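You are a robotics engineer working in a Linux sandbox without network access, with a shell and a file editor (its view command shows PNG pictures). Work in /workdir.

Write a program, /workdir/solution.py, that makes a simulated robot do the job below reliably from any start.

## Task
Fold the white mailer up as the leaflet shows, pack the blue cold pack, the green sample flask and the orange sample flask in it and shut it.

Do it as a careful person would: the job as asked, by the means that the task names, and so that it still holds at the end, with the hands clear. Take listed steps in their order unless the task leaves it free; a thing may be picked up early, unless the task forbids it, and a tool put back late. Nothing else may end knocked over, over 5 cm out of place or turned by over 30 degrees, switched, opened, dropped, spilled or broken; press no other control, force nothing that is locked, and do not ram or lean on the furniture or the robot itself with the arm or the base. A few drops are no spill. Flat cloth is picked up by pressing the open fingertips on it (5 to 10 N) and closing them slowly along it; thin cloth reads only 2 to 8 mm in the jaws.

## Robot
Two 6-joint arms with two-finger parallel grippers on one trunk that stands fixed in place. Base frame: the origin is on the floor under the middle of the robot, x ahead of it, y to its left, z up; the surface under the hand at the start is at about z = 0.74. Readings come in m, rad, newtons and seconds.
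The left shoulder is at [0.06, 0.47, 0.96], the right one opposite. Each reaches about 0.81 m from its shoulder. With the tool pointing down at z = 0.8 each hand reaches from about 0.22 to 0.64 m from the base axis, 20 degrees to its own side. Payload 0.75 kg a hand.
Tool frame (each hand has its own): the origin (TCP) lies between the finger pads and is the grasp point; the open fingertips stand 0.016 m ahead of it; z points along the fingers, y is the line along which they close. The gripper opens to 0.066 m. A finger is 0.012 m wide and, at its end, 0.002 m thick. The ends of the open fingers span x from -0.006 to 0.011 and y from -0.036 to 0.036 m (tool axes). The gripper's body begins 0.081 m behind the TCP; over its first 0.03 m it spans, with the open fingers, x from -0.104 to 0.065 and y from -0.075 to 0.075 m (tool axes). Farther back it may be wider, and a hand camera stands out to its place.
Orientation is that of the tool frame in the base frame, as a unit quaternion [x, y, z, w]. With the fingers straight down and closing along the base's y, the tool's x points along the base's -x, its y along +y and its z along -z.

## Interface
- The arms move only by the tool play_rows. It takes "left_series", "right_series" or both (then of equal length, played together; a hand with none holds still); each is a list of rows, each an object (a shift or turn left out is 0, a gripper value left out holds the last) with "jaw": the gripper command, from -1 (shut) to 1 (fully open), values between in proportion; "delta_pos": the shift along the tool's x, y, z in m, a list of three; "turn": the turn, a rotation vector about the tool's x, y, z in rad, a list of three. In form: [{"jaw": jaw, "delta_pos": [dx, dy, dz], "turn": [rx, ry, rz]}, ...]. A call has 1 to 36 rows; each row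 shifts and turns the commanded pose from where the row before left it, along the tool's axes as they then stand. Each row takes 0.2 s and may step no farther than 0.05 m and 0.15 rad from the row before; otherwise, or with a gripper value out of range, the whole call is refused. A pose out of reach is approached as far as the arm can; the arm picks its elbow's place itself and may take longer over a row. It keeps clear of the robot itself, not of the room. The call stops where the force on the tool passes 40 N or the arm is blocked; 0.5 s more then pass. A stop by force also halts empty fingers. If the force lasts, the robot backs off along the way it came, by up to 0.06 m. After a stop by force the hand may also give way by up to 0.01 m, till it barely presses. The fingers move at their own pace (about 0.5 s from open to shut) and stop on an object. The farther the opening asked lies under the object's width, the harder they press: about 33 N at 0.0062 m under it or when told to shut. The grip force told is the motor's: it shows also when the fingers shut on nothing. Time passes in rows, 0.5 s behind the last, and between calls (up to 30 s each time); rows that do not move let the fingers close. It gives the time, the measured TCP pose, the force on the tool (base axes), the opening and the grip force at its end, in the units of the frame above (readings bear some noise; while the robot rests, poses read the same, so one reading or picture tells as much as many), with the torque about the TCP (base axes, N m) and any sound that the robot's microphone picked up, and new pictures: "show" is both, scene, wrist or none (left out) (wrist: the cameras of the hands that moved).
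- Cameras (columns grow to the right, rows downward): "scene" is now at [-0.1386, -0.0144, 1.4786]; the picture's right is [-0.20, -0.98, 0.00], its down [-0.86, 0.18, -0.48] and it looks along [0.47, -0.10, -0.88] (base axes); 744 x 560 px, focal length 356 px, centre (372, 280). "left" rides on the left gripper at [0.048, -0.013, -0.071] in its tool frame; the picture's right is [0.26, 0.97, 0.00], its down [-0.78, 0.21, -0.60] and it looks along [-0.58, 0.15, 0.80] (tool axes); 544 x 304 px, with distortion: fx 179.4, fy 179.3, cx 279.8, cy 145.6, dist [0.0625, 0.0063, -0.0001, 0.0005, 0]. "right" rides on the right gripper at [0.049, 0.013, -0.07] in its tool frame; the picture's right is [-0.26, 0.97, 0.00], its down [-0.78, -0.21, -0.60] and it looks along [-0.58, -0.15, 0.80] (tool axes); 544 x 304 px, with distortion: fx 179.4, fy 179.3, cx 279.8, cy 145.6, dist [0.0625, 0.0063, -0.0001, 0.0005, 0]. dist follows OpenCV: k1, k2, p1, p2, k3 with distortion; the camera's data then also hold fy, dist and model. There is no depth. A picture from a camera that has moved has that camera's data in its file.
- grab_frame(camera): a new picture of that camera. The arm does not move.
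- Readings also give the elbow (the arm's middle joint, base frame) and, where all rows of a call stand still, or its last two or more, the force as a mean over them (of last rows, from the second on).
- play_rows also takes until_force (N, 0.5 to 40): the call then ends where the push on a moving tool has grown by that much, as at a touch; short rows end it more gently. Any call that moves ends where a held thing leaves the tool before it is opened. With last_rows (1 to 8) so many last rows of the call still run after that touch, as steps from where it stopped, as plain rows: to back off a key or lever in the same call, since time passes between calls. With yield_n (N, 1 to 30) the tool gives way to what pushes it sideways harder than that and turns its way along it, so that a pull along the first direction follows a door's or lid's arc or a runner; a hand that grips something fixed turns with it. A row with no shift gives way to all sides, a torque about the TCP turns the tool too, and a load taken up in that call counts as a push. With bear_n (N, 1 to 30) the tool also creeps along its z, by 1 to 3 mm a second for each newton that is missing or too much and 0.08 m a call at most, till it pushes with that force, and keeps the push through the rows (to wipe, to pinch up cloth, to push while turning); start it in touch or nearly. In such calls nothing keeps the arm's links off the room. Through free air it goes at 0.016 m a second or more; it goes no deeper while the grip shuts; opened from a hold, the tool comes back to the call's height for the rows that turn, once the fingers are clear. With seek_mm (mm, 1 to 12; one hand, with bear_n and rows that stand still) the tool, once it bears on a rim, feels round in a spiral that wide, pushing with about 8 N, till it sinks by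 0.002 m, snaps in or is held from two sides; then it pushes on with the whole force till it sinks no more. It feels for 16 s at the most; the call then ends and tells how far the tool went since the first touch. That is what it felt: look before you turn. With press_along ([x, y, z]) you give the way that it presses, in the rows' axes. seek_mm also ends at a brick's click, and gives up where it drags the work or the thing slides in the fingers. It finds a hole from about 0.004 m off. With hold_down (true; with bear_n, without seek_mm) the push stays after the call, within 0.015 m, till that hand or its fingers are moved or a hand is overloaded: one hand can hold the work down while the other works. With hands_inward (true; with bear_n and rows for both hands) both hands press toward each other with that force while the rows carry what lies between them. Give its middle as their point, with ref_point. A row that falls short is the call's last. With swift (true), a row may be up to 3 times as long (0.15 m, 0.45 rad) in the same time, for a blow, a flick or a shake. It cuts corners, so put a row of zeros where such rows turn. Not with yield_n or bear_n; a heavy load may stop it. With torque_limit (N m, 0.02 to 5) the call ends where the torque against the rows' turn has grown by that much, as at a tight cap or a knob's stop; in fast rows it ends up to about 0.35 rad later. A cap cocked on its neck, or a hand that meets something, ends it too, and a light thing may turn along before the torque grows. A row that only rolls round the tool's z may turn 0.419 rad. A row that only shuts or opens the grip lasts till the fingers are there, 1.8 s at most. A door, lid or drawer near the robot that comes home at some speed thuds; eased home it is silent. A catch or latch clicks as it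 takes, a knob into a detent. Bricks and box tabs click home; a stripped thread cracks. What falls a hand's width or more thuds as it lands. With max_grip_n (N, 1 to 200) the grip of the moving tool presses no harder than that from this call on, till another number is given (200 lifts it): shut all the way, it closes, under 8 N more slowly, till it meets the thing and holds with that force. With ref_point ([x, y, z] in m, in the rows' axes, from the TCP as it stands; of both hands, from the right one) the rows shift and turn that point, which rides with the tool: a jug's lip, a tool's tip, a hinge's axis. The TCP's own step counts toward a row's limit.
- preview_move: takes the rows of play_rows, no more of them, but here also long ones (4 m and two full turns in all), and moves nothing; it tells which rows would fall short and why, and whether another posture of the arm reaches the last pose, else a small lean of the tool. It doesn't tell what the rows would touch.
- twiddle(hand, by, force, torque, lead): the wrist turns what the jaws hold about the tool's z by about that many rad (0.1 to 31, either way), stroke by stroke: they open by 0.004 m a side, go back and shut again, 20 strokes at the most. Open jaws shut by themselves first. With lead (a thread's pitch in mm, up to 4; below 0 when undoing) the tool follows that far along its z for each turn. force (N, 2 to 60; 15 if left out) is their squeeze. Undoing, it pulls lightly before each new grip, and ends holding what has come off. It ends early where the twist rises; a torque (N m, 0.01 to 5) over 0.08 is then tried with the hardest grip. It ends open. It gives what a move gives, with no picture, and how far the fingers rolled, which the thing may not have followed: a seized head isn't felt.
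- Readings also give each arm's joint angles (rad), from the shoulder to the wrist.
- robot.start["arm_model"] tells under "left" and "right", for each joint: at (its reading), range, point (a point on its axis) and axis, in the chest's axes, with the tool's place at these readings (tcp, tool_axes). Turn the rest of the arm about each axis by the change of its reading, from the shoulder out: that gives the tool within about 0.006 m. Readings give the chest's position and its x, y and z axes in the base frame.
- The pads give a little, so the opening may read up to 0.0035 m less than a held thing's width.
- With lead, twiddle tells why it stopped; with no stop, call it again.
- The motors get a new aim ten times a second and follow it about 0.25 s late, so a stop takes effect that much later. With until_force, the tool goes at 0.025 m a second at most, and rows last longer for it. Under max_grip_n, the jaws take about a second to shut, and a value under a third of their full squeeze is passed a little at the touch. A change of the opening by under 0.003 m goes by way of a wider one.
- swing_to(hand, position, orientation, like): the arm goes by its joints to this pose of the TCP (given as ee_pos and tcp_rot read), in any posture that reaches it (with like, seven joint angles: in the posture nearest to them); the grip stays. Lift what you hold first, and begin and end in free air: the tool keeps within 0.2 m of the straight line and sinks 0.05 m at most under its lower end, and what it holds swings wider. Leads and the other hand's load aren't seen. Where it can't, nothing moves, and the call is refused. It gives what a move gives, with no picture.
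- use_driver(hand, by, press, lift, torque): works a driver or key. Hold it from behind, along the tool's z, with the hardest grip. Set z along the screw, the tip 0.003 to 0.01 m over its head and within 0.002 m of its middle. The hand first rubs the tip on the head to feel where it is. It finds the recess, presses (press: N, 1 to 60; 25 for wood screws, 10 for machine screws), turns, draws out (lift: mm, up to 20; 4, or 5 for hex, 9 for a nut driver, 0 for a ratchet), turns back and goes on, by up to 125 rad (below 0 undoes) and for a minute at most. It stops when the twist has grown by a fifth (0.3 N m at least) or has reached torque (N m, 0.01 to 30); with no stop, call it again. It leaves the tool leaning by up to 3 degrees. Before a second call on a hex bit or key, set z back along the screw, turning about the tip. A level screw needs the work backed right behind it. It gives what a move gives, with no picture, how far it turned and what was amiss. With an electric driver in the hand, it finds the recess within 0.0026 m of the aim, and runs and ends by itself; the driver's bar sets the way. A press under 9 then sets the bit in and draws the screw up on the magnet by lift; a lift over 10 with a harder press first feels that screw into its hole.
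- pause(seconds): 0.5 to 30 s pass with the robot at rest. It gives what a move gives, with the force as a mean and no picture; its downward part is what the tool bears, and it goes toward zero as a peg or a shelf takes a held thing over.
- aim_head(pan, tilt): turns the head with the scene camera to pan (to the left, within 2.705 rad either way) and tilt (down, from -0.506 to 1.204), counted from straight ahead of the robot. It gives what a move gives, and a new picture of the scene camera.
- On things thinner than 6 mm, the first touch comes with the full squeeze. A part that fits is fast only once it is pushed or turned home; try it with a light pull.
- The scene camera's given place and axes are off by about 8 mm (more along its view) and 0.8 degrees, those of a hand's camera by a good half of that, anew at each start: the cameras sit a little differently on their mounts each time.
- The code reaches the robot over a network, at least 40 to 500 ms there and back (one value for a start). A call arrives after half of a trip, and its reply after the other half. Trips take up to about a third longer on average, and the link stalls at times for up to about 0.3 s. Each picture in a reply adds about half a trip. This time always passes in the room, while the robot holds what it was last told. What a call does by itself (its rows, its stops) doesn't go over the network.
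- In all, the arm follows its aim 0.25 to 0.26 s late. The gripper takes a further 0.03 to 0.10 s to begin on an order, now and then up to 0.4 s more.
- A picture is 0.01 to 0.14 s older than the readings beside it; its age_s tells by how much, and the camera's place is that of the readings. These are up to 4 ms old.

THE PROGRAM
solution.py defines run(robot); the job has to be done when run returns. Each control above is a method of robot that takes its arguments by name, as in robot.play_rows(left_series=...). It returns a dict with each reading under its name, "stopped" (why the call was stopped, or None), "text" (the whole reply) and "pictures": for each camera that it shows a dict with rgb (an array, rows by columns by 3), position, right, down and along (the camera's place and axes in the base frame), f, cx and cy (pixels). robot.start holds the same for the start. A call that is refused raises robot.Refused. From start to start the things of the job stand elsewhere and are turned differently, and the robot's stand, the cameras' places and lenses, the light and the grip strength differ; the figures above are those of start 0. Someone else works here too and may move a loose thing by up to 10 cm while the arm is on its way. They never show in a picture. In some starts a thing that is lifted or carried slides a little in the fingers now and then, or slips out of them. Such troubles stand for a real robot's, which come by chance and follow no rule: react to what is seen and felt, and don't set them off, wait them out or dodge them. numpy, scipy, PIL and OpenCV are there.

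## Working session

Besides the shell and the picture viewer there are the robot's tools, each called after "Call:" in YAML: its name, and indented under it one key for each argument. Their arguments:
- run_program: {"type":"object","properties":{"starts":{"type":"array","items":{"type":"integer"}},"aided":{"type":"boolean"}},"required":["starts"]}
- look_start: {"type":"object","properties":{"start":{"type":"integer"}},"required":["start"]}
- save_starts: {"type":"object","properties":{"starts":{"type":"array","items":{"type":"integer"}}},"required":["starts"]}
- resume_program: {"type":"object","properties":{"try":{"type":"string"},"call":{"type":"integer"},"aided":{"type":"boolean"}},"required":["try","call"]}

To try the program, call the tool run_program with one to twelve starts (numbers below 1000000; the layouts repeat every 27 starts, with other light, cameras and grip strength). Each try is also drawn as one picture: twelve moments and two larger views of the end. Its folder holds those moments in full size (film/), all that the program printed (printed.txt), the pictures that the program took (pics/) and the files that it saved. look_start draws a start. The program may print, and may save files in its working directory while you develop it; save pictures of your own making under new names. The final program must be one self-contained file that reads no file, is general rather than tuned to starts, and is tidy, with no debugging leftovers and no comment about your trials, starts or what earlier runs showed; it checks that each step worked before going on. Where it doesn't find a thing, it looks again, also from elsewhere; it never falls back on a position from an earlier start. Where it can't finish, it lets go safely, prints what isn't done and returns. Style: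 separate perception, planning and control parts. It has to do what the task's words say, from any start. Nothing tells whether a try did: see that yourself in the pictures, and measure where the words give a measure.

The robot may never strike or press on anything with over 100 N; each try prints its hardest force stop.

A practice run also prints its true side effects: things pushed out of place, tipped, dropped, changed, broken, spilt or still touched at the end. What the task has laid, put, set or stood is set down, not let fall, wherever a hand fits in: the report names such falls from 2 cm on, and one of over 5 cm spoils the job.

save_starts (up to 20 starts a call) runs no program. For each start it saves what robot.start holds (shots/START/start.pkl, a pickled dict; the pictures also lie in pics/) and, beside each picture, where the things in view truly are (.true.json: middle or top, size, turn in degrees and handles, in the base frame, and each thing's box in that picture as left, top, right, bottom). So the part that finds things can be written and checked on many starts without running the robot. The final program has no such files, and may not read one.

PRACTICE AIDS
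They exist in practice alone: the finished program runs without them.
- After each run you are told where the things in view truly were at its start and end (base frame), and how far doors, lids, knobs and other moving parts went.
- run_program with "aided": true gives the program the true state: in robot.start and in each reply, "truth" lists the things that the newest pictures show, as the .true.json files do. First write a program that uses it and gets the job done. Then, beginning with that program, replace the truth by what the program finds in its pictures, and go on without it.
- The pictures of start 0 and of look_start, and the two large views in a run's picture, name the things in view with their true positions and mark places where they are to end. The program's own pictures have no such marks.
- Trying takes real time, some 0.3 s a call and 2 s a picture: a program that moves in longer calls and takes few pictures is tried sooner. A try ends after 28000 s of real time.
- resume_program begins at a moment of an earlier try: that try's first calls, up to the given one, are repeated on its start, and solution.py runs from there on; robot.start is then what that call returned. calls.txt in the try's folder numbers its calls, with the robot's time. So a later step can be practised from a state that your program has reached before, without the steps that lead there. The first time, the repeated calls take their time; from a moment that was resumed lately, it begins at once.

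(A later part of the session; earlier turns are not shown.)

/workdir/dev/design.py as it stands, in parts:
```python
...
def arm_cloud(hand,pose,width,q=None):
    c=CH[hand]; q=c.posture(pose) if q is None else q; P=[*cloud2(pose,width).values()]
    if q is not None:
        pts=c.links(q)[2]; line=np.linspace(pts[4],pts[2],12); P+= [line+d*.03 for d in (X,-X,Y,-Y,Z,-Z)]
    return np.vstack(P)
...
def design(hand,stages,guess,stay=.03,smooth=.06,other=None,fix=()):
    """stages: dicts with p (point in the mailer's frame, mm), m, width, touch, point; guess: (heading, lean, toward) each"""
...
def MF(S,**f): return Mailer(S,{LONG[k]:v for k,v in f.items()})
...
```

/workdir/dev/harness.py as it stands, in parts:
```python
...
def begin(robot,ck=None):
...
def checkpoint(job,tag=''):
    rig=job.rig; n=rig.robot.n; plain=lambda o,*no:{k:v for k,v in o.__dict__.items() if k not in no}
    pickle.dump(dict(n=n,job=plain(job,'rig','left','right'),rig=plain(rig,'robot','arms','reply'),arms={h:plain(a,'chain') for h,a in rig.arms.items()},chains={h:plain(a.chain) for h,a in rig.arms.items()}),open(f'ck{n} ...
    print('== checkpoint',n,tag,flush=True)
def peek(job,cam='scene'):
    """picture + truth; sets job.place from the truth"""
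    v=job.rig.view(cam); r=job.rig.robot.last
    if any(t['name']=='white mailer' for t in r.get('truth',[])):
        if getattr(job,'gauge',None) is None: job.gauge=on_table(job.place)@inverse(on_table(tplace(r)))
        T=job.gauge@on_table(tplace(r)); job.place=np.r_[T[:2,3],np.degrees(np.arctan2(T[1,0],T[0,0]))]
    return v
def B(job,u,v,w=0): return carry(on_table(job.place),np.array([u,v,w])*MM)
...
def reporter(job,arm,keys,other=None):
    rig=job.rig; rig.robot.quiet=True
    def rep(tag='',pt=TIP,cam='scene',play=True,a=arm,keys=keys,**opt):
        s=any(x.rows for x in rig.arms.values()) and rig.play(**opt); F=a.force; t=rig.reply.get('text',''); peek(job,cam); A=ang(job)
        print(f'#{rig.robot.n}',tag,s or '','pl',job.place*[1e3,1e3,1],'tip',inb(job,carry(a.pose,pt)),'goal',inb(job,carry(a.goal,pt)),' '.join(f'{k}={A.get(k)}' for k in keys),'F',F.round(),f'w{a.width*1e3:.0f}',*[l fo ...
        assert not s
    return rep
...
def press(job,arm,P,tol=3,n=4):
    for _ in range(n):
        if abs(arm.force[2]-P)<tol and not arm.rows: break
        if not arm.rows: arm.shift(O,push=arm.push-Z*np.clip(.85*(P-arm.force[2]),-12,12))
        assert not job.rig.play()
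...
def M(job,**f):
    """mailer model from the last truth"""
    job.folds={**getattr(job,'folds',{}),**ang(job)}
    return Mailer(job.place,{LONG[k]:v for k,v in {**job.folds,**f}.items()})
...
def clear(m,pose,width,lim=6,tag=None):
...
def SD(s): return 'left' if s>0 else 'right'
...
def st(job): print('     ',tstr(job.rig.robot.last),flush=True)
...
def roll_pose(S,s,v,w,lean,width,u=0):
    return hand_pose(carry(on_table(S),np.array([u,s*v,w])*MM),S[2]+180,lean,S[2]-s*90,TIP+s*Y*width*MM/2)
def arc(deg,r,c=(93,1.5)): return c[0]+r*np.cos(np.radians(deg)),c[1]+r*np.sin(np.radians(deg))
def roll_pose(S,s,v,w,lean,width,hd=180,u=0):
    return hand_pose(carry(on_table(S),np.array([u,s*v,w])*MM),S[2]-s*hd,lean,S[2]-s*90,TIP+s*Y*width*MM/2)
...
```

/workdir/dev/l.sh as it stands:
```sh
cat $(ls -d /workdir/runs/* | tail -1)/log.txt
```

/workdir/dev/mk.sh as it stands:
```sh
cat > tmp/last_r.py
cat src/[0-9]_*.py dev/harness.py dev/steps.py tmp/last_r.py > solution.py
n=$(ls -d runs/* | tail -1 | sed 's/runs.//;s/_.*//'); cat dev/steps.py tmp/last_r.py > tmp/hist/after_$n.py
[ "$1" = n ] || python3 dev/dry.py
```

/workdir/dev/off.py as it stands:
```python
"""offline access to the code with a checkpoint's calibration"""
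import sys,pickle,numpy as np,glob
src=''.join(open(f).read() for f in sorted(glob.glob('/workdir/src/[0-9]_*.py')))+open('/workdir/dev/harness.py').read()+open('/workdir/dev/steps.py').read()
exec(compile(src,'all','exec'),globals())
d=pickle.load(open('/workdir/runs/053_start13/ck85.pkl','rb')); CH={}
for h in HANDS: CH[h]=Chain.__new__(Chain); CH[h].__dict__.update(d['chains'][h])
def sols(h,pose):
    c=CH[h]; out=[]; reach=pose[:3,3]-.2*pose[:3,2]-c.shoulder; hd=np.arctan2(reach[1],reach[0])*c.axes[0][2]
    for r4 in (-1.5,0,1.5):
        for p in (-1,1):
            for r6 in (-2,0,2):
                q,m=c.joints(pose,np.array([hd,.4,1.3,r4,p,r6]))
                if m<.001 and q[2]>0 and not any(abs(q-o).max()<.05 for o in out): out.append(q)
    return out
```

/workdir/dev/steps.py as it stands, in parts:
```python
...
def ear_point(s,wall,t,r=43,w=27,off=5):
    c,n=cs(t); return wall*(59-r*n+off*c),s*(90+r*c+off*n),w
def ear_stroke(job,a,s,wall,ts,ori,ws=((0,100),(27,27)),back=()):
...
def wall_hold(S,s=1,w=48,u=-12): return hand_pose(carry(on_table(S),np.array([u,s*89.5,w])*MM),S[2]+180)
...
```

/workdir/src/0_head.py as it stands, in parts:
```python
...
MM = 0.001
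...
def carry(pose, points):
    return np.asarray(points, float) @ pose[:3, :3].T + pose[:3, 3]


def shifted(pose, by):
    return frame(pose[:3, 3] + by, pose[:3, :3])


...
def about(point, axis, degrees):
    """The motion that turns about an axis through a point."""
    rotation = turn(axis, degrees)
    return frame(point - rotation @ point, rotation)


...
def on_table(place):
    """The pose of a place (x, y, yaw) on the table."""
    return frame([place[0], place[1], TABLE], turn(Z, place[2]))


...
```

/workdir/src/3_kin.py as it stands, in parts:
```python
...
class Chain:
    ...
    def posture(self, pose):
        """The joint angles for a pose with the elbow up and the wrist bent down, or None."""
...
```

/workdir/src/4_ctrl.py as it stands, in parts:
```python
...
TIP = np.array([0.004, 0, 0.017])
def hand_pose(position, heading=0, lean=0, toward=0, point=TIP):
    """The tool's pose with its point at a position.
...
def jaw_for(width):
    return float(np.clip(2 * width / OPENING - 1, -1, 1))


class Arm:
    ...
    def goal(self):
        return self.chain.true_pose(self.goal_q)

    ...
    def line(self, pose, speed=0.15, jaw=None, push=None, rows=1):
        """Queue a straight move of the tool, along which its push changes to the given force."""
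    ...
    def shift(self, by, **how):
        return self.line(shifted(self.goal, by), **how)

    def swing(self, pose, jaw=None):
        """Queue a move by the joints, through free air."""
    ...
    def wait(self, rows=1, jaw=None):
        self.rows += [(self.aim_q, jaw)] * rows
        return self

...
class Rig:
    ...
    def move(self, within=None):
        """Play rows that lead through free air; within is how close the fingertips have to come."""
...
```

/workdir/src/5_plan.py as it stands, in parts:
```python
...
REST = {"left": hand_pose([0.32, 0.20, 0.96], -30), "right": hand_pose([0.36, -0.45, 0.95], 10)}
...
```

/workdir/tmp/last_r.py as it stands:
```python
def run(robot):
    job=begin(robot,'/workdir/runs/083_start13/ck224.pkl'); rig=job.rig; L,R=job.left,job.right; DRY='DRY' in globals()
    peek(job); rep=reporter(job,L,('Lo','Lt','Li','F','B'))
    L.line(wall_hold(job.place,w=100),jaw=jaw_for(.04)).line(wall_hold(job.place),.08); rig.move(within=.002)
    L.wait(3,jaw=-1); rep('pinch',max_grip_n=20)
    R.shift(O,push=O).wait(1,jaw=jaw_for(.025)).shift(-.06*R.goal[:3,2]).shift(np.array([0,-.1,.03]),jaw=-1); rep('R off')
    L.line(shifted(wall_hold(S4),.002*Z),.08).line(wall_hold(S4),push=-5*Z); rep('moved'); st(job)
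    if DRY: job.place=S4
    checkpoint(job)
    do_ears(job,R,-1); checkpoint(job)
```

```bash
cd /workdir; cat >> dev/steps.py <<'E'
S4=np.array([.345,-.06,3])
def right_ears(job,a,s=-1):
    rep=reporter(job,a,('RBe','RFe','F','B','lid','Rw')); pl=job.place.copy(); out=on_table(pl)[:3,1]*s
    def f(t,lean,to,w,wd,r=43): return hand_pose(carry(on_table(pl),np.array(ear_point(s,1,t,r,w))*MM),pl[2]+to,lean,pl[2]+to,TIP+s*Y*wd*MM/2)
    path=((-50,52,98,27,0),(-32,52,97,27,0),(-15,52,97,27,0),(3,53,96,27,0),(20,54,95,27,0),(40,54,93,27,0),(60,55,92,27,0),(80,56,90,27,0),(100,58,88,27,0),(115,59,86,27,20),(130,60,85,27,40),(142,60,85,27,50),(153,60,85,27,58))
    a.swing(shifted(f(*path[0]),.04*Z+.06*out),jaw=-1).line(f(*path[0])); rep('start')
    for p in path[1:]:
        a.line(f(*p),.08,jaw=jaw_for(p[4]*MM))
        if p[0] in (20,100,130,153): rep(p[0],TIP+s*Y*p[4]*MM/2); clear(M(job),a.pose,a.width,2,tag='')
    a.line(f(120,59,86,27,20),jaw=jaw_for(.02)).line(f(85,56,90,27,0,48),jaw=-1).shift(.04*Z+.07*out); rep('rest'); st(job)
    ear_stroke(job,a,s,-1,(-35,90,158),lambda t:(-90,np.interp(t,(60,140),(32,38)),-90),back=(120,80))
def seat(job,a,s,u=-10):
    k=SD(s)[0].upper(); rep=reporter(job,a,(k+'o',k+'t',k+'i','F','B')); pl=job.place.copy()
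    a.line(roll_pose(pl,s,72,32,-4,60,180,u),.04,jaw=jaw_for(.06)); rep('open')
    a.wait(8,jaw=-1); rep('push',max_grip_n=3)
    a.shift(-.02*Z,speed=.015); rep('down')
    a.wait(2,jaw=jaw_for(.045)).shift(.09*Z); rep('off',max_grip_n=200); pl=job.place.copy()
    at=lambda w: roll_pose(pl,s,88.5,w,0,0,180,-5)
    a.line(at(100),jaw=-1).line(at(86),.05); job.rig.move(within=.002)
    a.line(at(77),.03); press(job,a,24); rep('pressed')
    a.shift(O,push=O).shift(.03*Z); rep('off'); st(job)
def right_raise(job,a,b,s=-1,u=-10):
    rep=reporter(job,a,('Ro','Rt','Ri','RFe','RBe','F','B')); pl=job.place.copy(); g=b.goal
    def go(*pts,speed=.08,tag=None):
        for v,w,lean,width,hd in pts: a.line(roll_pose(pl,s,v,w,lean,width,hd,u),speed,jaw=jaw_for(width*MM))
        rep(tag or (round(v),round(w))); clear(M(job),a.pose,a.width,3,tag='')
    b.line(about(B(job,0,95,0),on_table(pl)[:3,0],-8)@g,push=O)
    go((275,110,44,0,90),(275,16,48,0,90),speed=.15)
    go((228,16,48,0,90))
    b.line(g,push=-5*Z,rows=4)
    go((218,36,46,0,90))
    go((*arc(30,120),44,0,100))
    go((*arc(50,112),38,0,125))
    go((*arc(70,100),32,0,145))
def roll_over(job,a,s,u=-10):
    k=SD(s)[0].upper(); rep=reporter(job,a,(k+'o',k+'t',k+'i','F','B')); pl=job.place.copy()
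    def go(*pts,speed=.06,tag=None):
        for v,w,lean,width,hd in pts: a.line(roll_pose(pl,s,v,w,lean,width,hd,u),speed,jaw=jaw_for(width*MM))
        rep(tag or (round(v),round(w)),TIP+s*Y*width*MM/2); clear(M(job),a.pose,a.width,1,tag='')
    go((128,86,30,0,150),(108,88,25,0,165),(94,88,22,30,170))
    go((80,87,20,34,175))
    go((72,80,18,36,180))
    go((62,68,15,42,180))
    go((50,44,8,50,180))
    go((54,20,0,46,180))
    checkpoint(job)
    go((68,26,0,40,180))
    go((74,32,-4,50,180))
E
cat > tmp/r.py <<'E'
def run(robot):
    job=begin(robot,'/workdir/runs/083_start13/ck224.pkl'); rig=job.rig; L,R=job.left,job.right; DRY='DRY' in globals()
    peek(job); rep=reporter(job,L,('Lo','Lt','Li','F','B'))
    L.line(wall_hold(job.place,w=100),jaw=jaw_for(.04)).line(wall_hold(job.place),.08); rig.move(within=.002)
    L.wait(3,jaw=-1); rep('pinch',max_grip_n=20)
    R.shift(O,push=O).wait(1,jaw=jaw_for(.025)).shift(-.06*R.goal[:3,2]).shift(np.array([0,-.1,.03]),jaw=-1); rep('R off')
    L.line(shifted(wall_hold(S4),.002*Z),.08).line(wall_hold(S4),push=-5*Z); rep('moved'); st(job)
    if DRY: job.place=S4
    checkpoint(job)
    right_ears(job,R); checkpoint(job)
    right_raise(job,R,L); checkpoint(job)
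    roll_over(job,R,-1); seat(job,R,-1); checkpoint(job)
E
sh dev/mk.sh < tmp/r.py
```

```text
dry ok, sim s 56
```

Call:
resume_program:
  try: "083_start13"
  call: 224
  aided: true

```text
start 13: the program ran to its end; ended at 375 s after 77 calls; force stops 0; side effects: sample box left side is still touched; sample box left inner is still touched; picture: runs/084_start13/film.png
truly, at the start (base frame, m): white mailer middle [0.295, -0.243, 0.741], turned -92.0 degrees; blue cold pack middle [0.355, 0.093, 0.748], turned 11.0 degrees; white mailer inside top [0.299, -0.243, 0.743], turned -92.0 degrees; green sample flask middle [0.508, -0.024, 0.749], turned -65.0 degrees; orange sample flask middle [0.545, -0.453, 0.749], turned -124.0 degrees; white mailer right back ear middle [0.386, -0.362, 0.741], turned to 0.0 degrees (shut 90.0, open 0.0); white mailer right lid wing middle [0.482, -0.359, 0.741], turned to 0.0 degrees (shut 90.0, open 0.0); white mailer left inner wall middle [0.303, -0.031, 0.741], turned to 0.0 degrees (shut 90.0, open 0.0); white mailer left wall top middle [0.301, -0.071, 0.741], turned to 0.0 degrees (shut 90.0, open 0.0); white mailer left outer wall middle [0.3, -0.112, 0.741], turned to -0.0 degrees (shut 90.0, open 0.0); white mailer right wall top middle [0.289, -0.414, 0.741], turned to 0.0 degrees (shut 90.0, open 0.0); white mailer right outer wall middle [0.291, -0.374, 0.741], turned to -0.0 degrees (shut 90.0, open 0.0); white mailer right inner wall middle [0.288, -0.455, 0.741], turned to 0.0 degrees (shut 90.0, open 0.0); white mailer back wall middle [0.392, -0.246, 0.741], turned to -0.0 degrees (shut 90.0, open 0.0); white mailer lid middle [0.487, -0.249, 0.741], turned to -0.0 degrees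 (shut 90.0, open 0.0); white mailer left front ear middle [0.204, -0.123, 0.741], turned to -0.0 degrees (shut 90.0, open 0.0)
truly, at the end (base frame, m): white mailer middle [0.343, -0.06, 0.741], turned -87.0 degrees; blue cold pack middle [0.315, 0.128, 0.748], turned 24.0 degrees; white mailer inside top [0.347, -0.06, 0.743], turned -87.0 degrees; orange sample flask middle [0.54, -0.388, 0.749], turned -125.0 degrees; white mailer left wall top middle [0.338, 0.029, 0.817], turned to 86.2 degrees (shut 90.0, open 0.0); white mailer left inner wall middle [0.338, 0.026, 0.78], turned to 94.1 degrees (shut 90.0, open 0.0); white mailer left outer wall middle [0.338, 0.033, 0.779], turned to 90.0 degrees (shut 90.0, open 0.0); white mailer left front ear middle [0.302, 0.028, 0.78], turned to 89.6 degrees (shut 90.0, open 0.0); white mailer left back ear middle [0.374, 0.031, 0.78], turned to 89.6 degrees (shut 90.0, open 0.0); white mailer right front ear middle [0.309, -0.165, 0.78], turned to 61.2 degrees (shut 90.0, open 0.0); white mailer right back ear middle [0.386, -0.157, 0.78], turned to 70.1 degrees (shut 90.0, open 0.0); white mailer right inner wall middle [0.351, -0.22, 0.796], turned to 1.5 degrees (shut 90.0, open 0.0); white mailer front wall middle [0.28, -0.064, 0.778], turned to 84.0 degrees (shut 90.0, open 0.0); white mailer left lid wing middle [0.411, 0.053, 0.873], turned to 9.0 degrees (shut 90.0, open 0.0); white mailer back wall middle [0.406, -0.057, 0.779], turned to 83.9 degrees (shut 90.0, open 0.0); white mailer lid middle [0.421, -0.056, 0.872], turned to -5.2 degrees (shut 90.0, open 0.0)
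truly, parts that move: white mailer right back ear turns from 90 (shut) to 0 (open) degrees: 0 at the start, -27.9 to 134.2 on the way, 70.1 at the end; white mailer right lid wing turns from 90 (shut) to 0 (open) degrees: 0 at the start, -1 to 0 on the way, -0.9 at the end; white mailer left inner wall turns from 90 (shut) to 0 (open) degrees: 0 at the start, 0 to 110.7 on the way, 94.1 at the end; white mailer left wall top turns from 90 (shut) to 0 (open) degrees: 0 at the start, 0 to 86.7 on the way, 86.2 at the end; white mailer left outer wall turns from 90 (shut) to 0 (open) degrees: -0 at the start, -0 to 90.1 on the way, 90 at the end; white mailer right wall top turns from 90 (shut) to 0 (open) degrees: 0 at the start, 0 to 157.7 on the way, 90.2 at the end; white mailer right outer wall turns from 90 (shut) to 0 (open) degrees: -0 at the start, -0.1 to 28.5 on the way, 8.7 at the end; white mailer right inner wall turns from 90 (shut) to 0 (open) degrees: 0 at the start, 0 to 14.6 on the way, 1.5 at the end
```

```bash
cd /workdir; sh dev/l.sh | cut -c1-220
```

```text
#225 t0 grab scene base [0.307, -0.122, 0.741] yaw 1 tilt 0 | F=90 B=87 RBe=-26 Lo=90 Lt=87 Li=93 lid=-5 Lw=9 Rw=-1 
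#231 pinch  pl [ 313.4 -120.9    0.7] tip [-11.1  89.4  50.1] goal [-13.9  90.   48. ] Lo=90.0 Lt=86.6 Li=93.7 F=90.3 B=86.7 F [ 3. -2.  1.] w9
#233 R off  pl [ 313.4 -122.1    0.8] tip [-10.6  90.4  51. ] goal [-13.7  91.2  48. ] Lo=89.7 Lt=86.6 Li=93.7 F=86.3 B=86.7 F [ 1. -2.  0.] w9
#235 moved  pl [342.3 -63.6   2.5] tip [-10.4  90.   49.9] goal [-9.9 92.9 48. ] Lo=89.7 Lt=86.6 Li=93.7 F=86.2 B=86.7 F [  4. -11.   4.] w9
      base [0.337, -0.065, 0.742] yaw 2 tilt 0 | F=86 B=87 Lo=90 Lt=87 Li=94 lid=-5 Lw=9 Rw=-1
== checkpoint 235 
#237 start  pl [341.9 -62.2   2.2] tip [ 100.1 -122.2   24.5] goal [  96.2 -114.7   27. ] RBe=-27.9 RFe=None F=85.1 B=87.1 lid=-5.2 Rw=-0.9 F [-4. -5.  6.] w0
#239 20  pl [341.9 -62.2   2.2] tip [  51.8 -135.6   24.3] goal [  50.1 -133.2   27. ] RBe=18.6 RFe=0.3 F=84.0 B=87.2 lid=None Rw=-0.9 F [ 8.  0. -5.] w0
   clear  f+/right back ear -1
#241 100  pl [342.1 -62.2   2.2] tip [ 19.2 -92.8  24.1] goal [ 16.5 -88.8  27. ] RBe=92.2 RFe=0.3 F=83.9 B=87.2 lid=None Rw=-0.9 F [ 2. -1.  3.] w0
   clear  f+/right back ear 0; f-/right back ear 0; cube/table 21
#243 130  pl [345.1 -60.8   3.5] tip [ 20.9 -72.5  23.6] goal [ 18.8 -69.2  27. ] RBe=120.4 RFe=0.3 F=83.9 B=87.2 lid=None Rw=-0.9 F [ 2. -0.  4.] w40
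   clear  f-/right back ear 0; cube/table 17
#245 153  pl [347.9 -57.4   3.5] tip [ 30.5 -68.   23.7] goal [ 28.2 -60.4  27. ] RBe=134.2 RFe=-1.1 F=83.9 B=87.2 lid=None Rw=-0.9 F [ -6. -11.  10.] w58
   clear  f+/right front ear -1; f-/right back ear -0; rail/right front ear -1; cube/table 18
#247 rest  pl [348.3 -57.2   3.8] tip [   3.  -175.5   64.8] goal [   1.4 -175.4   67. ] RBe=70.1 RFe=-1.1 F=83.9 B=87.1 lid=None Rw=-0.9 F [ 6.  2. -7.] w0
      base [0.343, -0.059, 0.741] yaw 4 tilt 0 | F=84 B=87 RFe=-1 RBe=70 Lo=90 Lt=87 Li=94 Lw=9 Rw=-1
#249 start  pl [348.3 -57.2   3.8] tip [ -86.6 -125.4   25.6] goal [ -87.8 -122.4   27. ] RFe=-1.1 F=83.9 B=87.1 lid=-5.2 F [-2. -4.  4.] w0
#251 90  pl [349.3 -57.4   4.4] tip [-17.9 -98.4  23.4] goal [-17.9 -94.6  27. ] RFe=87.9 F=83.9 B=87.1 lid=None F [-5. -4.  4.] w0
   clear 90 f+/right front ear 1; f-/right front ear 1
#253 158  pl [347.7 -57.8   3.5] tip [-32.8 -58.1  22.3] goal [-37.3 -51.7  27. ] RFe=150.6 F=83.8 B=87.1 lid=-5.2 F [ 7.  3. -5.] w0
   clear 158 f+/right front ear -1
#255 rest  pl [347.3 -57.8   3.2] tip [  -9.7 -164.2   65.4] goal [  -9.9 -162.8   67. ] RFe=78.5 F=83.8 B=87.1 lid=None F [ 6.  3. -5.] w0
      base [0.342, -0.06, 0.741] yaw 3 tilt 0 | F=84 B=87 RFe=78 RBe=70 Lo=90 Lt=87 Li=94 Lw=9 Rw=-1
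== checkpoint 255 
#257 (275, 16)  pl [345.3 -59.8   3.3] tip [  -7.7 -272.3   16.6] goal [  -8.  -273.1   16. ] Ro=-0.0 Rt=0.1 Ri=0.0 RFe=78.4 RBe=70.1 F=83.8 B=87.1 F [-5.  1.  4.] w0
   clear  
#259 (228, 16)  pl [347.3 -56.4   3.1] tip [  -6.5 -235.6   14.6] goal [  -9.6 -229.4   16. ] Ro=1.7 Rt=0.4 Ri=0.2 RFe=78.4 RBe=70.1 F=83.8 B=87.1 F [ 2. -6. -3.] w0
   clear  f+/right inner 3; f-/right inner 3
#261 (218, 36)  pl [347.5 -56.6   2.7] tip [  -6.8 -221.9   35.3] goal [  -8.4 -219.3   36. ] Ro=15.8 Rt=10.2 Ri=9.3 RFe=78.4 RBe=70.1 F=83.8 B=87.1 F [ 5.  0. -8.] w0
   clear  f+/right inner -0; f-/right inner -0
#263 (197, 61)  pl [347.3 -56.8   2.5] tip [  -5.7 -201.3   60.4] goal [  -7.6 -198.    61.5] Ro=20.2 Rt=22.9 Ri=14.6 RFe=78.4 RBe=70.8 F=83.8 B=85.8 F [-0. -3. -6.] w0
   clear  f+/right inner 1; f-/right inner -1
#265 (165, 87)  pl [347.3 -56.8   2.5] tip [  -6.6 -169.8   84.9] goal [  -8.  -166.1   87.3] Ro=27.7 Rt=45.2 Ri=13.4 RFe=78.4 RBe=72.4 F=83.8 B=83.8 F [-0. -3. -5.] w0
   clear  f+/right inner 1; f-/right inner -0
#267 (127, 95)  pl [347.3 -57.    2.5] tip [  -7.4 -132.    93.3] goal [  -8.5 -128.1   95.5] Ro=28.5 Rt=79.9 Ri=11.0 RFe=78.4 RBe=72.9 F=83.8 B=83.8 F [ 0. -3. -5.] w0
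   clear  f+/right inner -0; f-/right inner -1
== checkpoint 267 
#269 (94, 88)  pl [347.3 -57.    2.5] tip [ -8.3 -97.9  85.5] goal [-10. -94.  88.] Ro=19.2 Rt=102.6 Ri=8.5 F=83.8 B=83.8 F [-5. -7.  1.] w30
   clear  f+/right inner -1
#271 (80, 87)  pl [347.3 -57.2   2.7] tip [ -9.6 -84.   82.9] goal [-10.2 -79.8  87. ] Ro=22.0 Rt=109.0 Ri=8.2 F=83.8 B=83.8 F [-4. -5.  3.] w34
   clear  f+/right inner -1
#273 (72, 80)  pl [347.5 -57.2   2.9] tip [-10.7 -76.3  77.5] goal [-10.6 -71.7  80. ] Ro=21.7 Rt=114.8 Ri=8.2 F=83.8 B=83.8 F [-8. -9.  6.] w36
   clear  f+/right inner -1
#275 (62, 68)  pl [348.1 -57.2   2.9] tip [-10.3 -67.6  63.8] goal [-11.2 -61.7  68. ] Ro=16.4 Rt=128.1 Ri=7.9 F=83.8 B=83.8 F [-5. -8.  3.] w42
   clear  f+/right inner -1
#277 (50, 44)  pl [348.1 -57.2   2.9] tip [ -9.6 -56.8  39.6] goal [-11.1 -49.7  44. ] Ro=8.0 Rt=145.4 Ri=8.0 F=83.8 B=83.8 F [-6. -9.  3.] w50
   clear  f+/right inner -1
#279 (54, 20)  pl [348.1 -57.2   2.9] tip [ -8.8 -58.4  17.6] goal [-11.1 -53.7  20. ] Ro=0.9 Rt=157.7 Ri=8.4 F=83.8 B=83.8 F [-6. -8.  5.] w46
   clear  f+/right inner -1
== checkpoint 279 
#281 (68, 26)  pl [348.1 -57.4   2.9] tip [-10.8 -70.4  21.4] goal [-11.2 -67.5  26. ] Ro=2.3 Rt=154.6 Ri=7.0 F=83.8 B=83.9 F [ 6.  8. -3.] w40
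   clear  f+/right inner -1
#283 (74, 32)  pl [348.1 -57.8   3. ] tip [-10.6 -77.5  27.7] goal [-11.4 -73.1  32. ] Ro=2.0 Rt=139.6 Ri=4.9 F=83.8 B=83.9 F [ 1. -1. -5.] w50
   clear  f+/right inner -1
#285 open  pl [348.3 -58.    3.1] tip [ -11.1 -104.6   30.5] goal [ -10.4 -101.7   34.1] Ro=2.6 Rt=134.7 Ri=3.8 F=83.8 B=83.9 F [ 3.  6. -5.] w60
#287 push  pl [348.3 -58.2   3.1] tip [  -9.5 -108.6   30.9] goal [ -10.4 -101.5   34.1] Ro=0.6 Rt=143.2 Ri=4.6 F=83.8 B=83.9 F [ 3.  4. -2.] w25
#289 down  pl [348.3 -58.2   3.1] tip [  -8.1 -101.4   20.4] goal [ -10.4 -101.5   14.1] Ro=-0.1 Rt=155.3 Ri=4.5 F=86.3 B=83.9 F [-4. -1. 18.] w28
#291 off  pl [348.3 -58.2   3.1] tip [  -9.8 -106.4   99. ] goal [ -10.4 -101.5  104.1] Ro=8.7 Rt=90.5 Ri=1.5 F=85.4 B=83.9 F [-1.  0. -5.] w45
#299 pressed  pl [348.3 -58.6   3.2] tip [ -20.  -101.6   46.2] goal [ -5.2 -88.1  77. ] Ro=8.7 Rt=90.2 Ri=1.5 F=84.0 B=83.9 F [0. 1. 3.] w0
#301 off  pl [348.3 -58.6   3.2] tip [ -5.1 -88.3 106.5] goal [ -5.2 -88.1 107. ] Ro=8.7 Rt=90.2 Ri=1.5 F=84.0 B=83.9 F [ 1. -0. -5.] w0
      base [0.343, -0.06, 0.741] yaw 3 tilt 0 | F=84 B=84 RFe=61 RBe=70 Lo=90 Lt=86 Li=94 Ro=9 Rt=90 Ri=2 lid=-5 Lw=9
== checkpoint 301 
```

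```bash
cd /workdir; cat > tmp/t.py <<'E'
exec(open('/workdir/dev/design.py').read())
base=dict(F=84,B=85,lid=-5,Lo=90,Lt=90,Li=90,LFe=90,LBe=90)
for S in (np.array([.345,-.07,25]),):
  oth=arm_cloud('left',wall_hold(S),.009); print(CH['left'].posture(wall_hold(S)))
  ts=(-50,-15,20,60,100,130,156)
  for g0,g1 in (((95,52,96),(55,45,55)),((95,52,96),(100,34,45))):
    print(S,g0,g1)
    stages=[dict(p=ear_point(-1,1,t,43,np.interp(t,(55,100),(28,36))),m=MF(S,**base,RBe=t+3),touch=('right back ear',),tag=t) for t in ts]
    design('right',stages,[np.array(g0)+(np.array(g1)-g0)*np.clip((t-40)/90,0,1) for t in ts],other=oth)
E
time python3 tmp/t.py
```

```text
[ 1.1   0.76  1.26  0.02  1.13 -1.62]
[ 0.34 -0.07 25.  ] (95, 52, 96) (55, 45, 55)
-50 [  95. -114.   28.] [95. 56. 95.] q [ 0.34  1.06  1.1   0.98  1.42 -2.21] lim 10; f/right back ear -1; mount/right wing 9; table 27
-15 [  75. -130.   28.] [94. 55. 96.] q [ 0.31  0.99  1.22  0.95  1.4  -2.24] 
20 [  49. -132.   28.] [94. 55. 96.] q [ 0.3   0.92  1.38  0.96  1.36 -2.33] 
60 [  24. -116.   29.] [92. 54. 94.] q [ 0.33  0.84  1.55  1.    1.27 -2.38] 
100 [ 16. -87.  36.] [82. 55. 90.] q [ 0.38  0.78  1.68  1.13  1.18 -2.29] 
130 [ 23. -66.  36.] [63. 34. 46.] q [ 0.67  0.5   1.99  1.17  0.36 -2.  ] rail/front 13; cube/right front ear 13; rail/right wing 13
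156 [ 37. -53.  36.] [48. 55. 63.] q [ 0.51  0.67  1.93  1.66  0.81 -2.26] rail/front 12; cube/right front ear 12; rail/right wing 13; mount/right wing 12
[ 0.34 -0.07 25.  ] (95, 52, 96) (100, 34, 45)
-50 [  95. -114.   28.] [95. 56. 95.] q [ 0.34  1.06  1.1   0.98  1.42 -2.21] lim 10; f/right back ear -1; mount/right wing 9; table 27
-15 [  75. -130.   28.] [94. 55. 96.] q [ 0.31  0.99  1.22  0.95  1.4  -2.24] 
20 [  49. -132.   28.] [94. 55. 96.] q [ 0.3   0.92  1.38  0.96  1.36 -2.33] 
60 [  24. -116.   29.] [94. 54. 94.] q [ 0.33  0.83  1.56  1.    1.26 -2.41] 
100 [ 16. -87.  36.] [98. 41. 62.] q [ 0.51  0.54  1.99  1.32  0.64 -2.83] 
130 [ 23. -66.  36.] [131.  25.  49.] q [ 0.7   0.51  1.88  0.59  0.47 -2.58] 
156 [ 37. -53.  36.] [102.  25.  24.] q [ 0.82  0.53  1.85  0.03  0.35 -1.49] q5 21; rail/front 8; rail/lid 3; rail/right front ear 11; rail/right wing 9; other 5
real	0m28.783s
user	0m27.698s
sys	0m0.173s
```

```bash
cd /workdir; cat >> dev/steps.py <<'E'
S5=np.array([.345,-.07,18])
def right_ears(job,a,s=-1):
    ts=(-50,20,100,130,158); ori=lambda t:(-np.interp(t,ts,(95,94,82,62,48)),np.interp(t,ts,(53,54,54,52,54)),-np.interp(t,ts,(97,96,90,72,63)))
    ear_stroke(job,a,s,1,(-50,20,100,160),ori,((55,100),(29,37)),back=(125,85))
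    ear_stroke(job,a,s,-1,(-35,90,158),lambda t:(-90,np.interp(t,(60,140),(32,38)),-90),((0,100),(29,29)),back=(120,80))
def right_raise(job,a,b,s=-1,u=-10):
    rep=reporter(job,a,('Ro','Rt','Ri','RFe','RBe','F','B')); pl=S4; g=wall_hold(S4)
    def go(*pts,speed=.08,tag=None):
        for v,w,lean,width,hd in pts: a.line(roll_pose(pl,s,v,w,lean,width,hd,u),speed,jaw=jaw_for(width*MM))
        rep(tag or (round(v),round(w))); clear(M(job),a.pose,a.width,3,tag='')
    b.line(shifted(g,.002*Z),.08,push=O).line(about(carry(on_table(pl),[0,.095,0]),on_table(pl)[:3,0],-8)@g)
    go((275,130,44,0,90),speed=.15); go((275,16,48,0,90),speed=.15)
    go((228,16,48,0,90))
    b.line(g,push=-5*Z,rows=4)
    go((215,36,46,0,90)); pl=pl if 'DRY' in globals() else job.place.copy()
    go((185,52,44,0,95))
    go((160,54,42,0,100))
    go((*arc(48,72),40,0,110))
    go((*arc(65,72),36,0,130))
    go((*arc(80,74),32,0,145))
E
cat > tmp/r.py <<'E'
def run(robot):
    job=begin(robot,'/workdir/runs/084_start13/ck235.pkl'); rig=job.rig; L,R=job.left,job.right; DRY='DRY' in globals()
    peek(job); rep=reporter(job,L,('Lo','Lt','Li','F','B'))
    L.line(shifted(wall_hold(S5),.002*Z),.08,push=O).line(wall_hold(S5),push=-5*Z); rep('moved'); st(job)
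    if DRY: job.place=S5
    right_ears(job,R); checkpoint(job)
    right_raise(job,R,L); checkpoint(job)
    if DRY: job.place=S4
    roll_over(job,R,-1); seat(job,R,-1); checkpoint(job)
E
sed -i 's/    go((128,86,30,0,150),(108,88,25,0,165),(94,88,22,30,170))/    go((108,88,25,0,165),(94,88,22,30,170))/' dev/steps.py
sh dev/mk.sh < tmp/r.py
```

```text
dry ok, sim s 55
```

Call:
resume_program:
  try: "084_start13"
  call: 235
  aided: true

```text
start 13: the program ran to its end; ended at 383 s after 72 calls; force stops 0; side effects: sample box left side is still touched; sample box left inner is still touched; picture: runs/085_start13/film.png
truly, at the start (base frame, m): white mailer middle [0.295, -0.243, 0.741], turned -92.0 degrees; blue cold pack middle [0.355, 0.093, 0.748], turned 11.0 degrees; white mailer inside top [0.299, -0.243, 0.743], turned -92.0 degrees; green sample flask middle [0.508, -0.024, 0.749], turned -65.0 degrees; orange sample flask middle [0.545, -0.453, 0.749], turned -124.0 degrees; white mailer right back ear middle [0.386, -0.362, 0.741], turned to 0.0 degrees (shut 90.0, open 0.0); white mailer right lid wing middle [0.482, -0.359, 0.741], turned to 0.0 degrees (shut 90.0, open 0.0); white mailer left inner wall middle [0.303, -0.031, 0.741], turned to 0.0 degrees (shut 90.0, open 0.0); white mailer left wall top middle [0.301, -0.071, 0.741], turned to 0.0 degrees (shut 90.0, open 0.0); white mailer left outer wall middle [0.3, -0.112, 0.741], turned to -0.0 degrees (shut 90.0, open 0.0); white mailer right wall top middle [0.289, -0.414, 0.741], turned to 0.0 degrees (shut 90.0, open 0.0); white mailer right outer wall middle [0.291, -0.374, 0.741], turned to -0.0 degrees (shut 90.0, open 0.0); white mailer right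 inner wall middle [0.288, -0.455, 0.741], turned to 0.0 degrees (shut 90.0, open 0.0); white mailer back wall middle [0.392, -0.246, 0.741], turned to -0.0 degrees (shut 90.0, open 0.0); white mailer lid middle [0.487, -0.249, 0.741], turned to -0.0 degrees (shut 90.0, open 0.0); white mailer left front ear middle [0.204, -0.123, 0.741], turned to -0.0 degrees (shut 90.0, open 0.0)
truly, at the end (base frame, m): white mailer middle [0.339, -0.066, 0.741], turned -87.0 degrees; blue cold pack middle [0.315, 0.128, 0.748], turned 24.0 degrees; white mailer inside top [0.343, -0.065, 0.743], turned -87.0 degrees; orange sample flask middle [0.54, -0.388, 0.749], turned -125.0 degrees; white mailer left wall top middle [0.334, 0.024, 0.817], turned to 85.9 degrees (shut 90.0, open 0.0); white mailer left inner wall middle [0.334, 0.021, 0.78], turned to 94.5 degrees (shut 90.0, open 0.0); white mailer left outer wall middle [0.334, 0.028, 0.779], turned to 89.7 degrees (shut 90.0, open 0.0); white mailer left front ear middle [0.297, 0.022, 0.78], turned to 89.5 degrees (shut 90.0, open 0.0); white mailer right inner wall middle [0.345, -0.174, 0.825], turned to 45.7 degrees (shut 90.0, open 0.0); white mailer left back ear middle [0.368, 0.026, 0.779], turned to 89.5 degrees (shut 90.0, open 0.0); white mailer right wall top middle [0.347, -0.206, 0.802], turned to 52.7 degrees (shut 90.0, open 0.0); white mailer right front ear middle [0.307, -0.161, 0.78], turned to 81.6 degrees (shut 90.0, open 0.0); white mailer right back ear middle [0.379, -0.156, 0.779], turned to 83.8 degrees (shut 90.0, open 0.0); white mailer right outer wall middle [0.345, -0.183, 0.77], turned to 49.7 degrees (shut 90.0, open 0.0); white mailer front wall middle [0.276, -0.069, 0.778], turned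 to 83.8 degrees (shut 90.0, open 0.0); white mailer left lid wing middle [0.4, 0.048, 0.873], turned to 9.0 degrees (shut 90.0, open 0.0)
truly, parts that move: white mailer right back ear turns from 90 (shut) to 0 (open) degrees: 0 at the start, -29.1 to 153.7 on the way, 83.8 at the end; white mailer right lid wing turns from 90 (shut) to 0 (open) degrees: 0 at the start, -0.9 to 0 on the way, -0.9 at the end; white mailer left inner wall turns from 90 (shut) to 0 (open) degrees: 0 at the start, 0 to 94.5 on the way, 94.5 at the end; white mailer left wall top turns from 90 (shut) to 0 (open) degrees: 0 at the start, 0 to 86.7 on the way, 85.9 at the end; white mailer left outer wall turns from 90 (shut) to 0 (open) degrees: -0 at the start, -0 to 90.3 on the way, 89.7 at the end; white mailer right wall top turns from 90 (shut) to 0 (open) degrees: 0 at the start, 0 to 90.9 on the way, 52.7 at the end; white mailer right outer wall turns from 90 (shut) to 0 (open) degrees: -0 at the start, -0.1 to 91.1 on the way, 49.7 at the end; white mailer right inner wall turns from 90 (shut) to 0 (open) degrees: 0 at the start, 0 to 77.6 on the way, 45.7 at the end
```

```bash
cd /workdir; sh dev/l.sh | cut -c1-220
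```

```text
#236 t0 grab scene base [0.337, -0.065, 0.742] yaw 2 tilt 0 | F=86 B=87 LBe=90 Lo=90 Lt=87 Li=94 lid=-5 Lw=9 
#238 moved  pl [345.7 -71.   17.7] tip [-11.   90.1  50.1] goal [-12.9  90.6  48. ] Lo=89.7 Lt=86.6 Li=93.7 F=85.0 B=86.7 F [-6. 11.  6.] w9
      base [0.34, -0.073, 0.741] yaw 18 tilt 0 | F=85 B=87 LBe=90 Lo=90 Lt=87 Li=94 lid=-5 flap=0
#240 start  pl [345.3 -70.8  17.6] tip [  98.7 -125.    25.8] goal [  95.7 -114.    29. ] RBe=-29.1 F=83.9 B=86.8 lid=-5.0 F [-7. -4.  5.] w0
#242 20  pl [345.3 -71.   17.5] tip [  48.3 -132.4   23.4] goal [  49.8 -132.1   29. ] RBe=23.3 F=83.9 B=86.8 lid=None F [10.  3. -6.] w0
   clear 20 f+/right back ear -1
#244 100  pl [345.3 -71.   17.5] tip [ 15.4 -91.6  30.8] goal [ 16.4 -87.5  37. ] RBe=93.6 F=83.9 B=86.8 lid=None F [ 9.  1. -7.] w0
   clear 100 f+/right back ear -0; f-/right back ear -0
#246 160  pl [346.3 -70.8  18.3] tip [ 37.2 -54.4  32.8] goal [ 38.4 -51.7  37. ] RBe=153.7 F=83.9 B=86.8 lid=-5.0 F [-1. -1.  4.] w0
   clear 160 f+/right back ear 1; f-/right back ear -0
#248 rest  pl [346.3 -70.8  18.3] tip [   7.9 -159.8   70.7] goal [   9.4 -159.3   74.3] RBe=80.4 F=83.9 B=86.8 lid=None F [-1.  1. -5.] w0
      base [0.341, -0.073, 0.741] yaw 18 tilt 0 | F=84 B=87 LBe=90 RBe=80 Lo=90 Lt=87 Li=94 Rw=-1
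#250 start  pl [346.3 -71.2  18.1] tip [ -87.9 -124.3   28.3] goal [ -87.2 -122.3   29. ] RFe=0.3 F=83.9 B=86.8 lid=-5.0 F [-4. -2.  4.] w0
#252 90  pl [347.7 -70.8  19.2] tip [-20.6 -98.8  25.9] goal [-18.9 -94.3  29. ] RFe=86.3 F=83.9 B=86.8 lid=None F [-5. -5.  4.] w0
   clear 90 f+/right front ear 0; f-/right front ear 0
#254 158  pl [346.3 -71.8  18.3] tip [-34.6 -58.   25.5] goal [-37.9 -51.1  29. ] RFe=153.8 F=83.8 B=86.8 lid=-5.0 F [ 9.  2. -5.] w0
   clear 158 f+/right front ear -1
#256 rest  pl [346.1 -72.2  17.9] tip [ -11.7 -164.2   67.1] goal [ -10.8 -162.1   69. ] RFe=79.8 F=83.8 B=86.8 lid=None F [ 6.  3. -6.] w0
      base [0.341, -0.074, 0.741] yaw 18 tilt 0 | F=84 B=87 RFe=80 LBe=90 RBe=80 Lo=90 Lt=87 Li=94 Rw=-1
== checkpoint 256 
#258 (275, 130)  pl [345.3 -61.    3.3] tip [ -11.8 -273.1  131.2] goal [ -11.6 -273.9  130. ] Ro=0.0 Rt=0.1 Ri=0.0 RFe=79.8 RBe=None F=83.8 B=86.8 F [ 7.  1. -3.] w0
   clear  
#260 (275, 16)  pl [345.5 -60.8   3.5] tip [ -14.  -272.6   18. ] goal [ -12.8 -274.    16. ] Ro=0.0 Rt=0.1 Ri=0.0 RFe=79.8 RBe=None F=83.8 B=86.8 F [-4.  0.  5.] w0
   clear  
#262 (228, 16)  pl [346.5 -59.2   3.4] tip [ -13.4 -230.3   15. ] goal [ -13.  -228.6   16. ] Ro=2.9 Rt=2.0 Ri=1.9 RFe=79.7 RBe=None F=83.8 B=86.8 F [ 4. -1. -4.] w0
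   clear  f+/right inner -1; f-/right inner -1
#264 (215, 36)  pl [347.9 -57.8   3.5] tip [ -14.5 -218.8   36.5] goal [ -14.8 -216.9   36. ] Ro=18.0 Rt=10.3 Ri=9.6 RFe=79.7 RBe=None F=83.8 B=86.8 F [ 6. -1. -8.] w0
   clear  f+/right inner 0; f-/right inner 1
#266 (185, 52)  pl [348.1 -57.8   3.5] tip [  -9.5 -187.7   51.4] goal [ -10.2 -185.    52. ] Ro=34.4 Rt=9.9 Ri=9.1 RFe=79.7 RBe=80.4 F=83.8 B=86.8 F [-1. -4. -6.] w0
   clear  f+/right inner 1; f-/right inner -1
#268 (160, 54)  pl [348.1 -57.4   3.5] tip [  -9.3 -163.4   54.6] goal [ -10.2 -160.4   54. ] Ro=39.9 Rt=16.5 Ri=13.4 RFe=79.7 RBe=81.9 F=83.8 B=86.7 F [-0. -3. -5.] w0
   clear  f+/right inner 3; f-/right inner -1
#270 (141, 55)  pl [348.3 -57.3   3.8] tip [ -10.4 -145.    53.6] goal [ -11.2 -141.6   55. ] Ro=52.5 Rt=13.4 Ri=10.5 RFe=82.2 RBe=84.4 F=83.8 B=None F [-0. -2. -4.] w0
   clear  f+/right outer 3; f+/right top 2; f+/right inner 2; f-/right outer 2; f-/right top 0; f-/right inner -1
#272 (123, 67)  pl [348.  -57.3   3.5] tip [  -9.5 -127.8   63.8] goal [ -10.3 -123.9   66.8] Ro=66.9 Rt=10.2 Ri=7.6 RFe=85.4 RBe=86.6 F=83.8 B=None F [ 1. -2. -5.] w0
   clear  f+/right outer 2; f+/right top 2; f-/right outer 0; f-/right top -1; f-/right inner -1
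#274 (106, 74)  pl [348.1 -57.6   3.5] tip [  -9.4 -110.4   70.4] goal [ -10.2 -106.    74.4] Ro=80.2 Rt=6.6 Ri=5.3 RFe=87.8 RBe=88.3 F=83.8 B=86.7 F [-1. -2. -7.] w0
   clear  f+/right outer 1; f+/right top 2; f-/right outer -1; f-/right top -1; f-/right inner -1
== checkpoint 274 
#276 (94, 88)  pl [348.  -57.9   3.4] tip [ -8.8 -98.1  84.5] goal [ -9.9 -93.8  88. ] Ro=88.5 Rt=8.2 Ri=5.6 F=83.8 B=None F [-5. -7.  2.] w30
   clear  f-/right inner -0
#278 (80, 87)  pl [348.8 -57.3   3.5] tip [ -6.5 -92.3  83.4] goal [-10.8 -80.2  87. ] Ro=90.8 Rt=18.3 Ri=6.3 F=83.8 B=None F [ -7. -14.   6.] w33
   clear  f-/right top 0; f-/right inner -1
#280 (72, 80)  pl [349.3 -57.3   3.8] tip [ -6.  -84.3  77.7] goal [-11.6 -72.2  80. ] Ro=91.1 Rt=75.5 Ri=7.9 F=83.8 B=None F [ -7. -14.   8.] w35
   clear  f-/right top -0; f-/right inner -1
#282 (62, 68)  pl [355.  -52.3   4.7] tip [ -7.1 -71.9  72.6] goal [-18.7 -66.5  68. ] Ro=90.9 Rt=85.5 Ri=18.1 F=83.9 B=None F [-2. -7. 10.] w42
   clear  f-/right inner -1
#284 (50, 44)  pl [353.3 -55.4   4.4] tip [-16.  -52.5  42.2] goal [-16.2 -51.6  44. ] Ro=88.4 Rt=90.9 Ri=43.6 F=84.0 B=86.5 F [-5. -5.  4.] w50
   clear  f-/right inner -1
#286 (54, 20)  pl [353.3 -56.    4.4] tip [-15.6 -57.1  17.7] goal [-16.2 -55.   20. ] Ro=89.0 Rt=90.6 Ri=62.4 F=84.0 B=86.5 F [-4. -6.  4.] w46
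   clear  f-/right inner -1
== checkpoint 286 
#288 (68, 26)  pl [350.1 -60.    4. ] tip [-14.6 -65.   21.4] goal [-12.5 -65.4  26. ] Ro=89.0 Rt=90.2 Ri=68.6 F=84.0 B=86.5 F [ 5.  9. -4.] w41
   clear  f-/right inner -1
#290 (74, 32)  pl [349.3 -60.2   3.8] tip [-13.5 -72.   27.5] goal [-11.5 -71.3  32. ] Ro=89.1 Rt=90.0 Ri=73.3 F=84.0 B=86.5 F [ 0.  0. -6.] w50
   clear  f-/right inner -1
#292 open  pl [349.3 -60.2   3.8] tip [ -13.  -101.6   30.6] goal [ -10.  -101.9   34.1] Ro=89.1 Rt=89.7 Ri=72.7 F=84.0 B=86.5 F [ 4.  8. -4.] w60
#294 push  pl [347.3 -65.    4.4] tip [-13.1 -93.1  32.1] goal [ -8.7 -97.2  34.1] Ro=89.2 Rt=88.5 Ri=77.4 F=84.0 B=86.5 F [ 3. 10. -3.] w38
#296 down  pl [347.3 -64.4   4.4] tip [-10.3 -90.1  17.3] goal [ -8.7 -97.8  14.1] Ro=89.2 Rt=88.3 Ri=77.6 F=84.0 B=86.5 F [-2.  3.  8.] w38
#298 off  pl [344.6 -65.3   3.5] tip [  -5.9 -100.6   99. ] goal [ -4.4 -97.2 104.1] Ro=54.8 Rt=54.8 Ri=47.0 F=83.9 B=None F [-0.  1. -5.] w45
#305 pressed  pl [344.3 -63.9   3.2] tip [ -2.4 -88.1  78. ] goal [ -4.3 -90.   77. ] Ro=49.8 Rt=60.6 Ri=55.3 F=83.9 B=None F [ 3.  2. 21.] w0
#307 off  pl [344.3 -63.9   3.2] tip [ -4.8 -89.  107. ] goal [ -4.3 -90.  107. ] Ro=49.7 Rt=52.7 Ri=45.7 F=83.8 B=None F [ 0. -1. -5.] w0
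      base [0.339, -0.066, 0.741] yaw 3 tilt 0 | F=84 RFe=82 LBe=90 RBe=84 Lo=90 Lt=86 Li=94 Ro=50 Rt=53 Ri=46 lid=-5 Lw=9
== checkpoint 307 
```

```bash
cd /workdir; cat >> dev/steps.py <<'E'
def seat(job,a,s,u=-10):
    k=SD(s)[0].upper(); rep=reporter(job,a,(k+'o',k+'t',k+'i','F','B')); pl=job.place.copy()
    a.line(roll_pose(pl,s,68,17,-3,62,180,u),.04,jaw=jaw_for(.062)); rep('open')
    a.wait(6,jaw=-1); rep('push',max_grip_n=4)
    for i in range(3):
        a.shift(.022*Z,speed=.02); rep('up')
        a.shift(-.022*Z,speed=.015); rep('down')
        if 'click' in job.heard: break
    a.wait(2,jaw=jaw_for(.045)).shift(.09*Z); rep('off',max_grip_n=200); pl=job.place.copy()
    at=lambda w: roll_pose(pl,s,88.5,w,0,0,180,-5)
    a.line(at(100),jaw=-1).line(at(86),.05); job.rig.move(within=.002)
    a.line(at(77),.03); press(job,a,24); rep('pressed')
    a.shift(O,push=O).shift(.03*Z); rep('off'); st(job)
E
sed -i "s/F=a.force; t=rig.reply.get('text',''); peek/F=a.force; t=job.heard=rig.reply.get('text',''); peek/" dev/harness.py
cat > tmp/r.py <<'E'
def run(robot):
    job=begin(robot,'/workdir/runs/085_start13/ck286.pkl'); rig=job.rig; L,R=job.left,job.right; DRY='DRY' in globals()
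    peek(job); seat(job,R,-1); checkpoint(job)
    L.shift(O,push=O).wait(1,jaw=jaw_for(.03)).shift(.1*Z).swing(REST['left'],jaw=1); R.swing(REST['right'],jaw=1); rig.move(); peek(job); st(job); checkpoint(job)
E
sh dev/mk.sh < tmp/r.py
```

```text
dry ok, sim s 29
```

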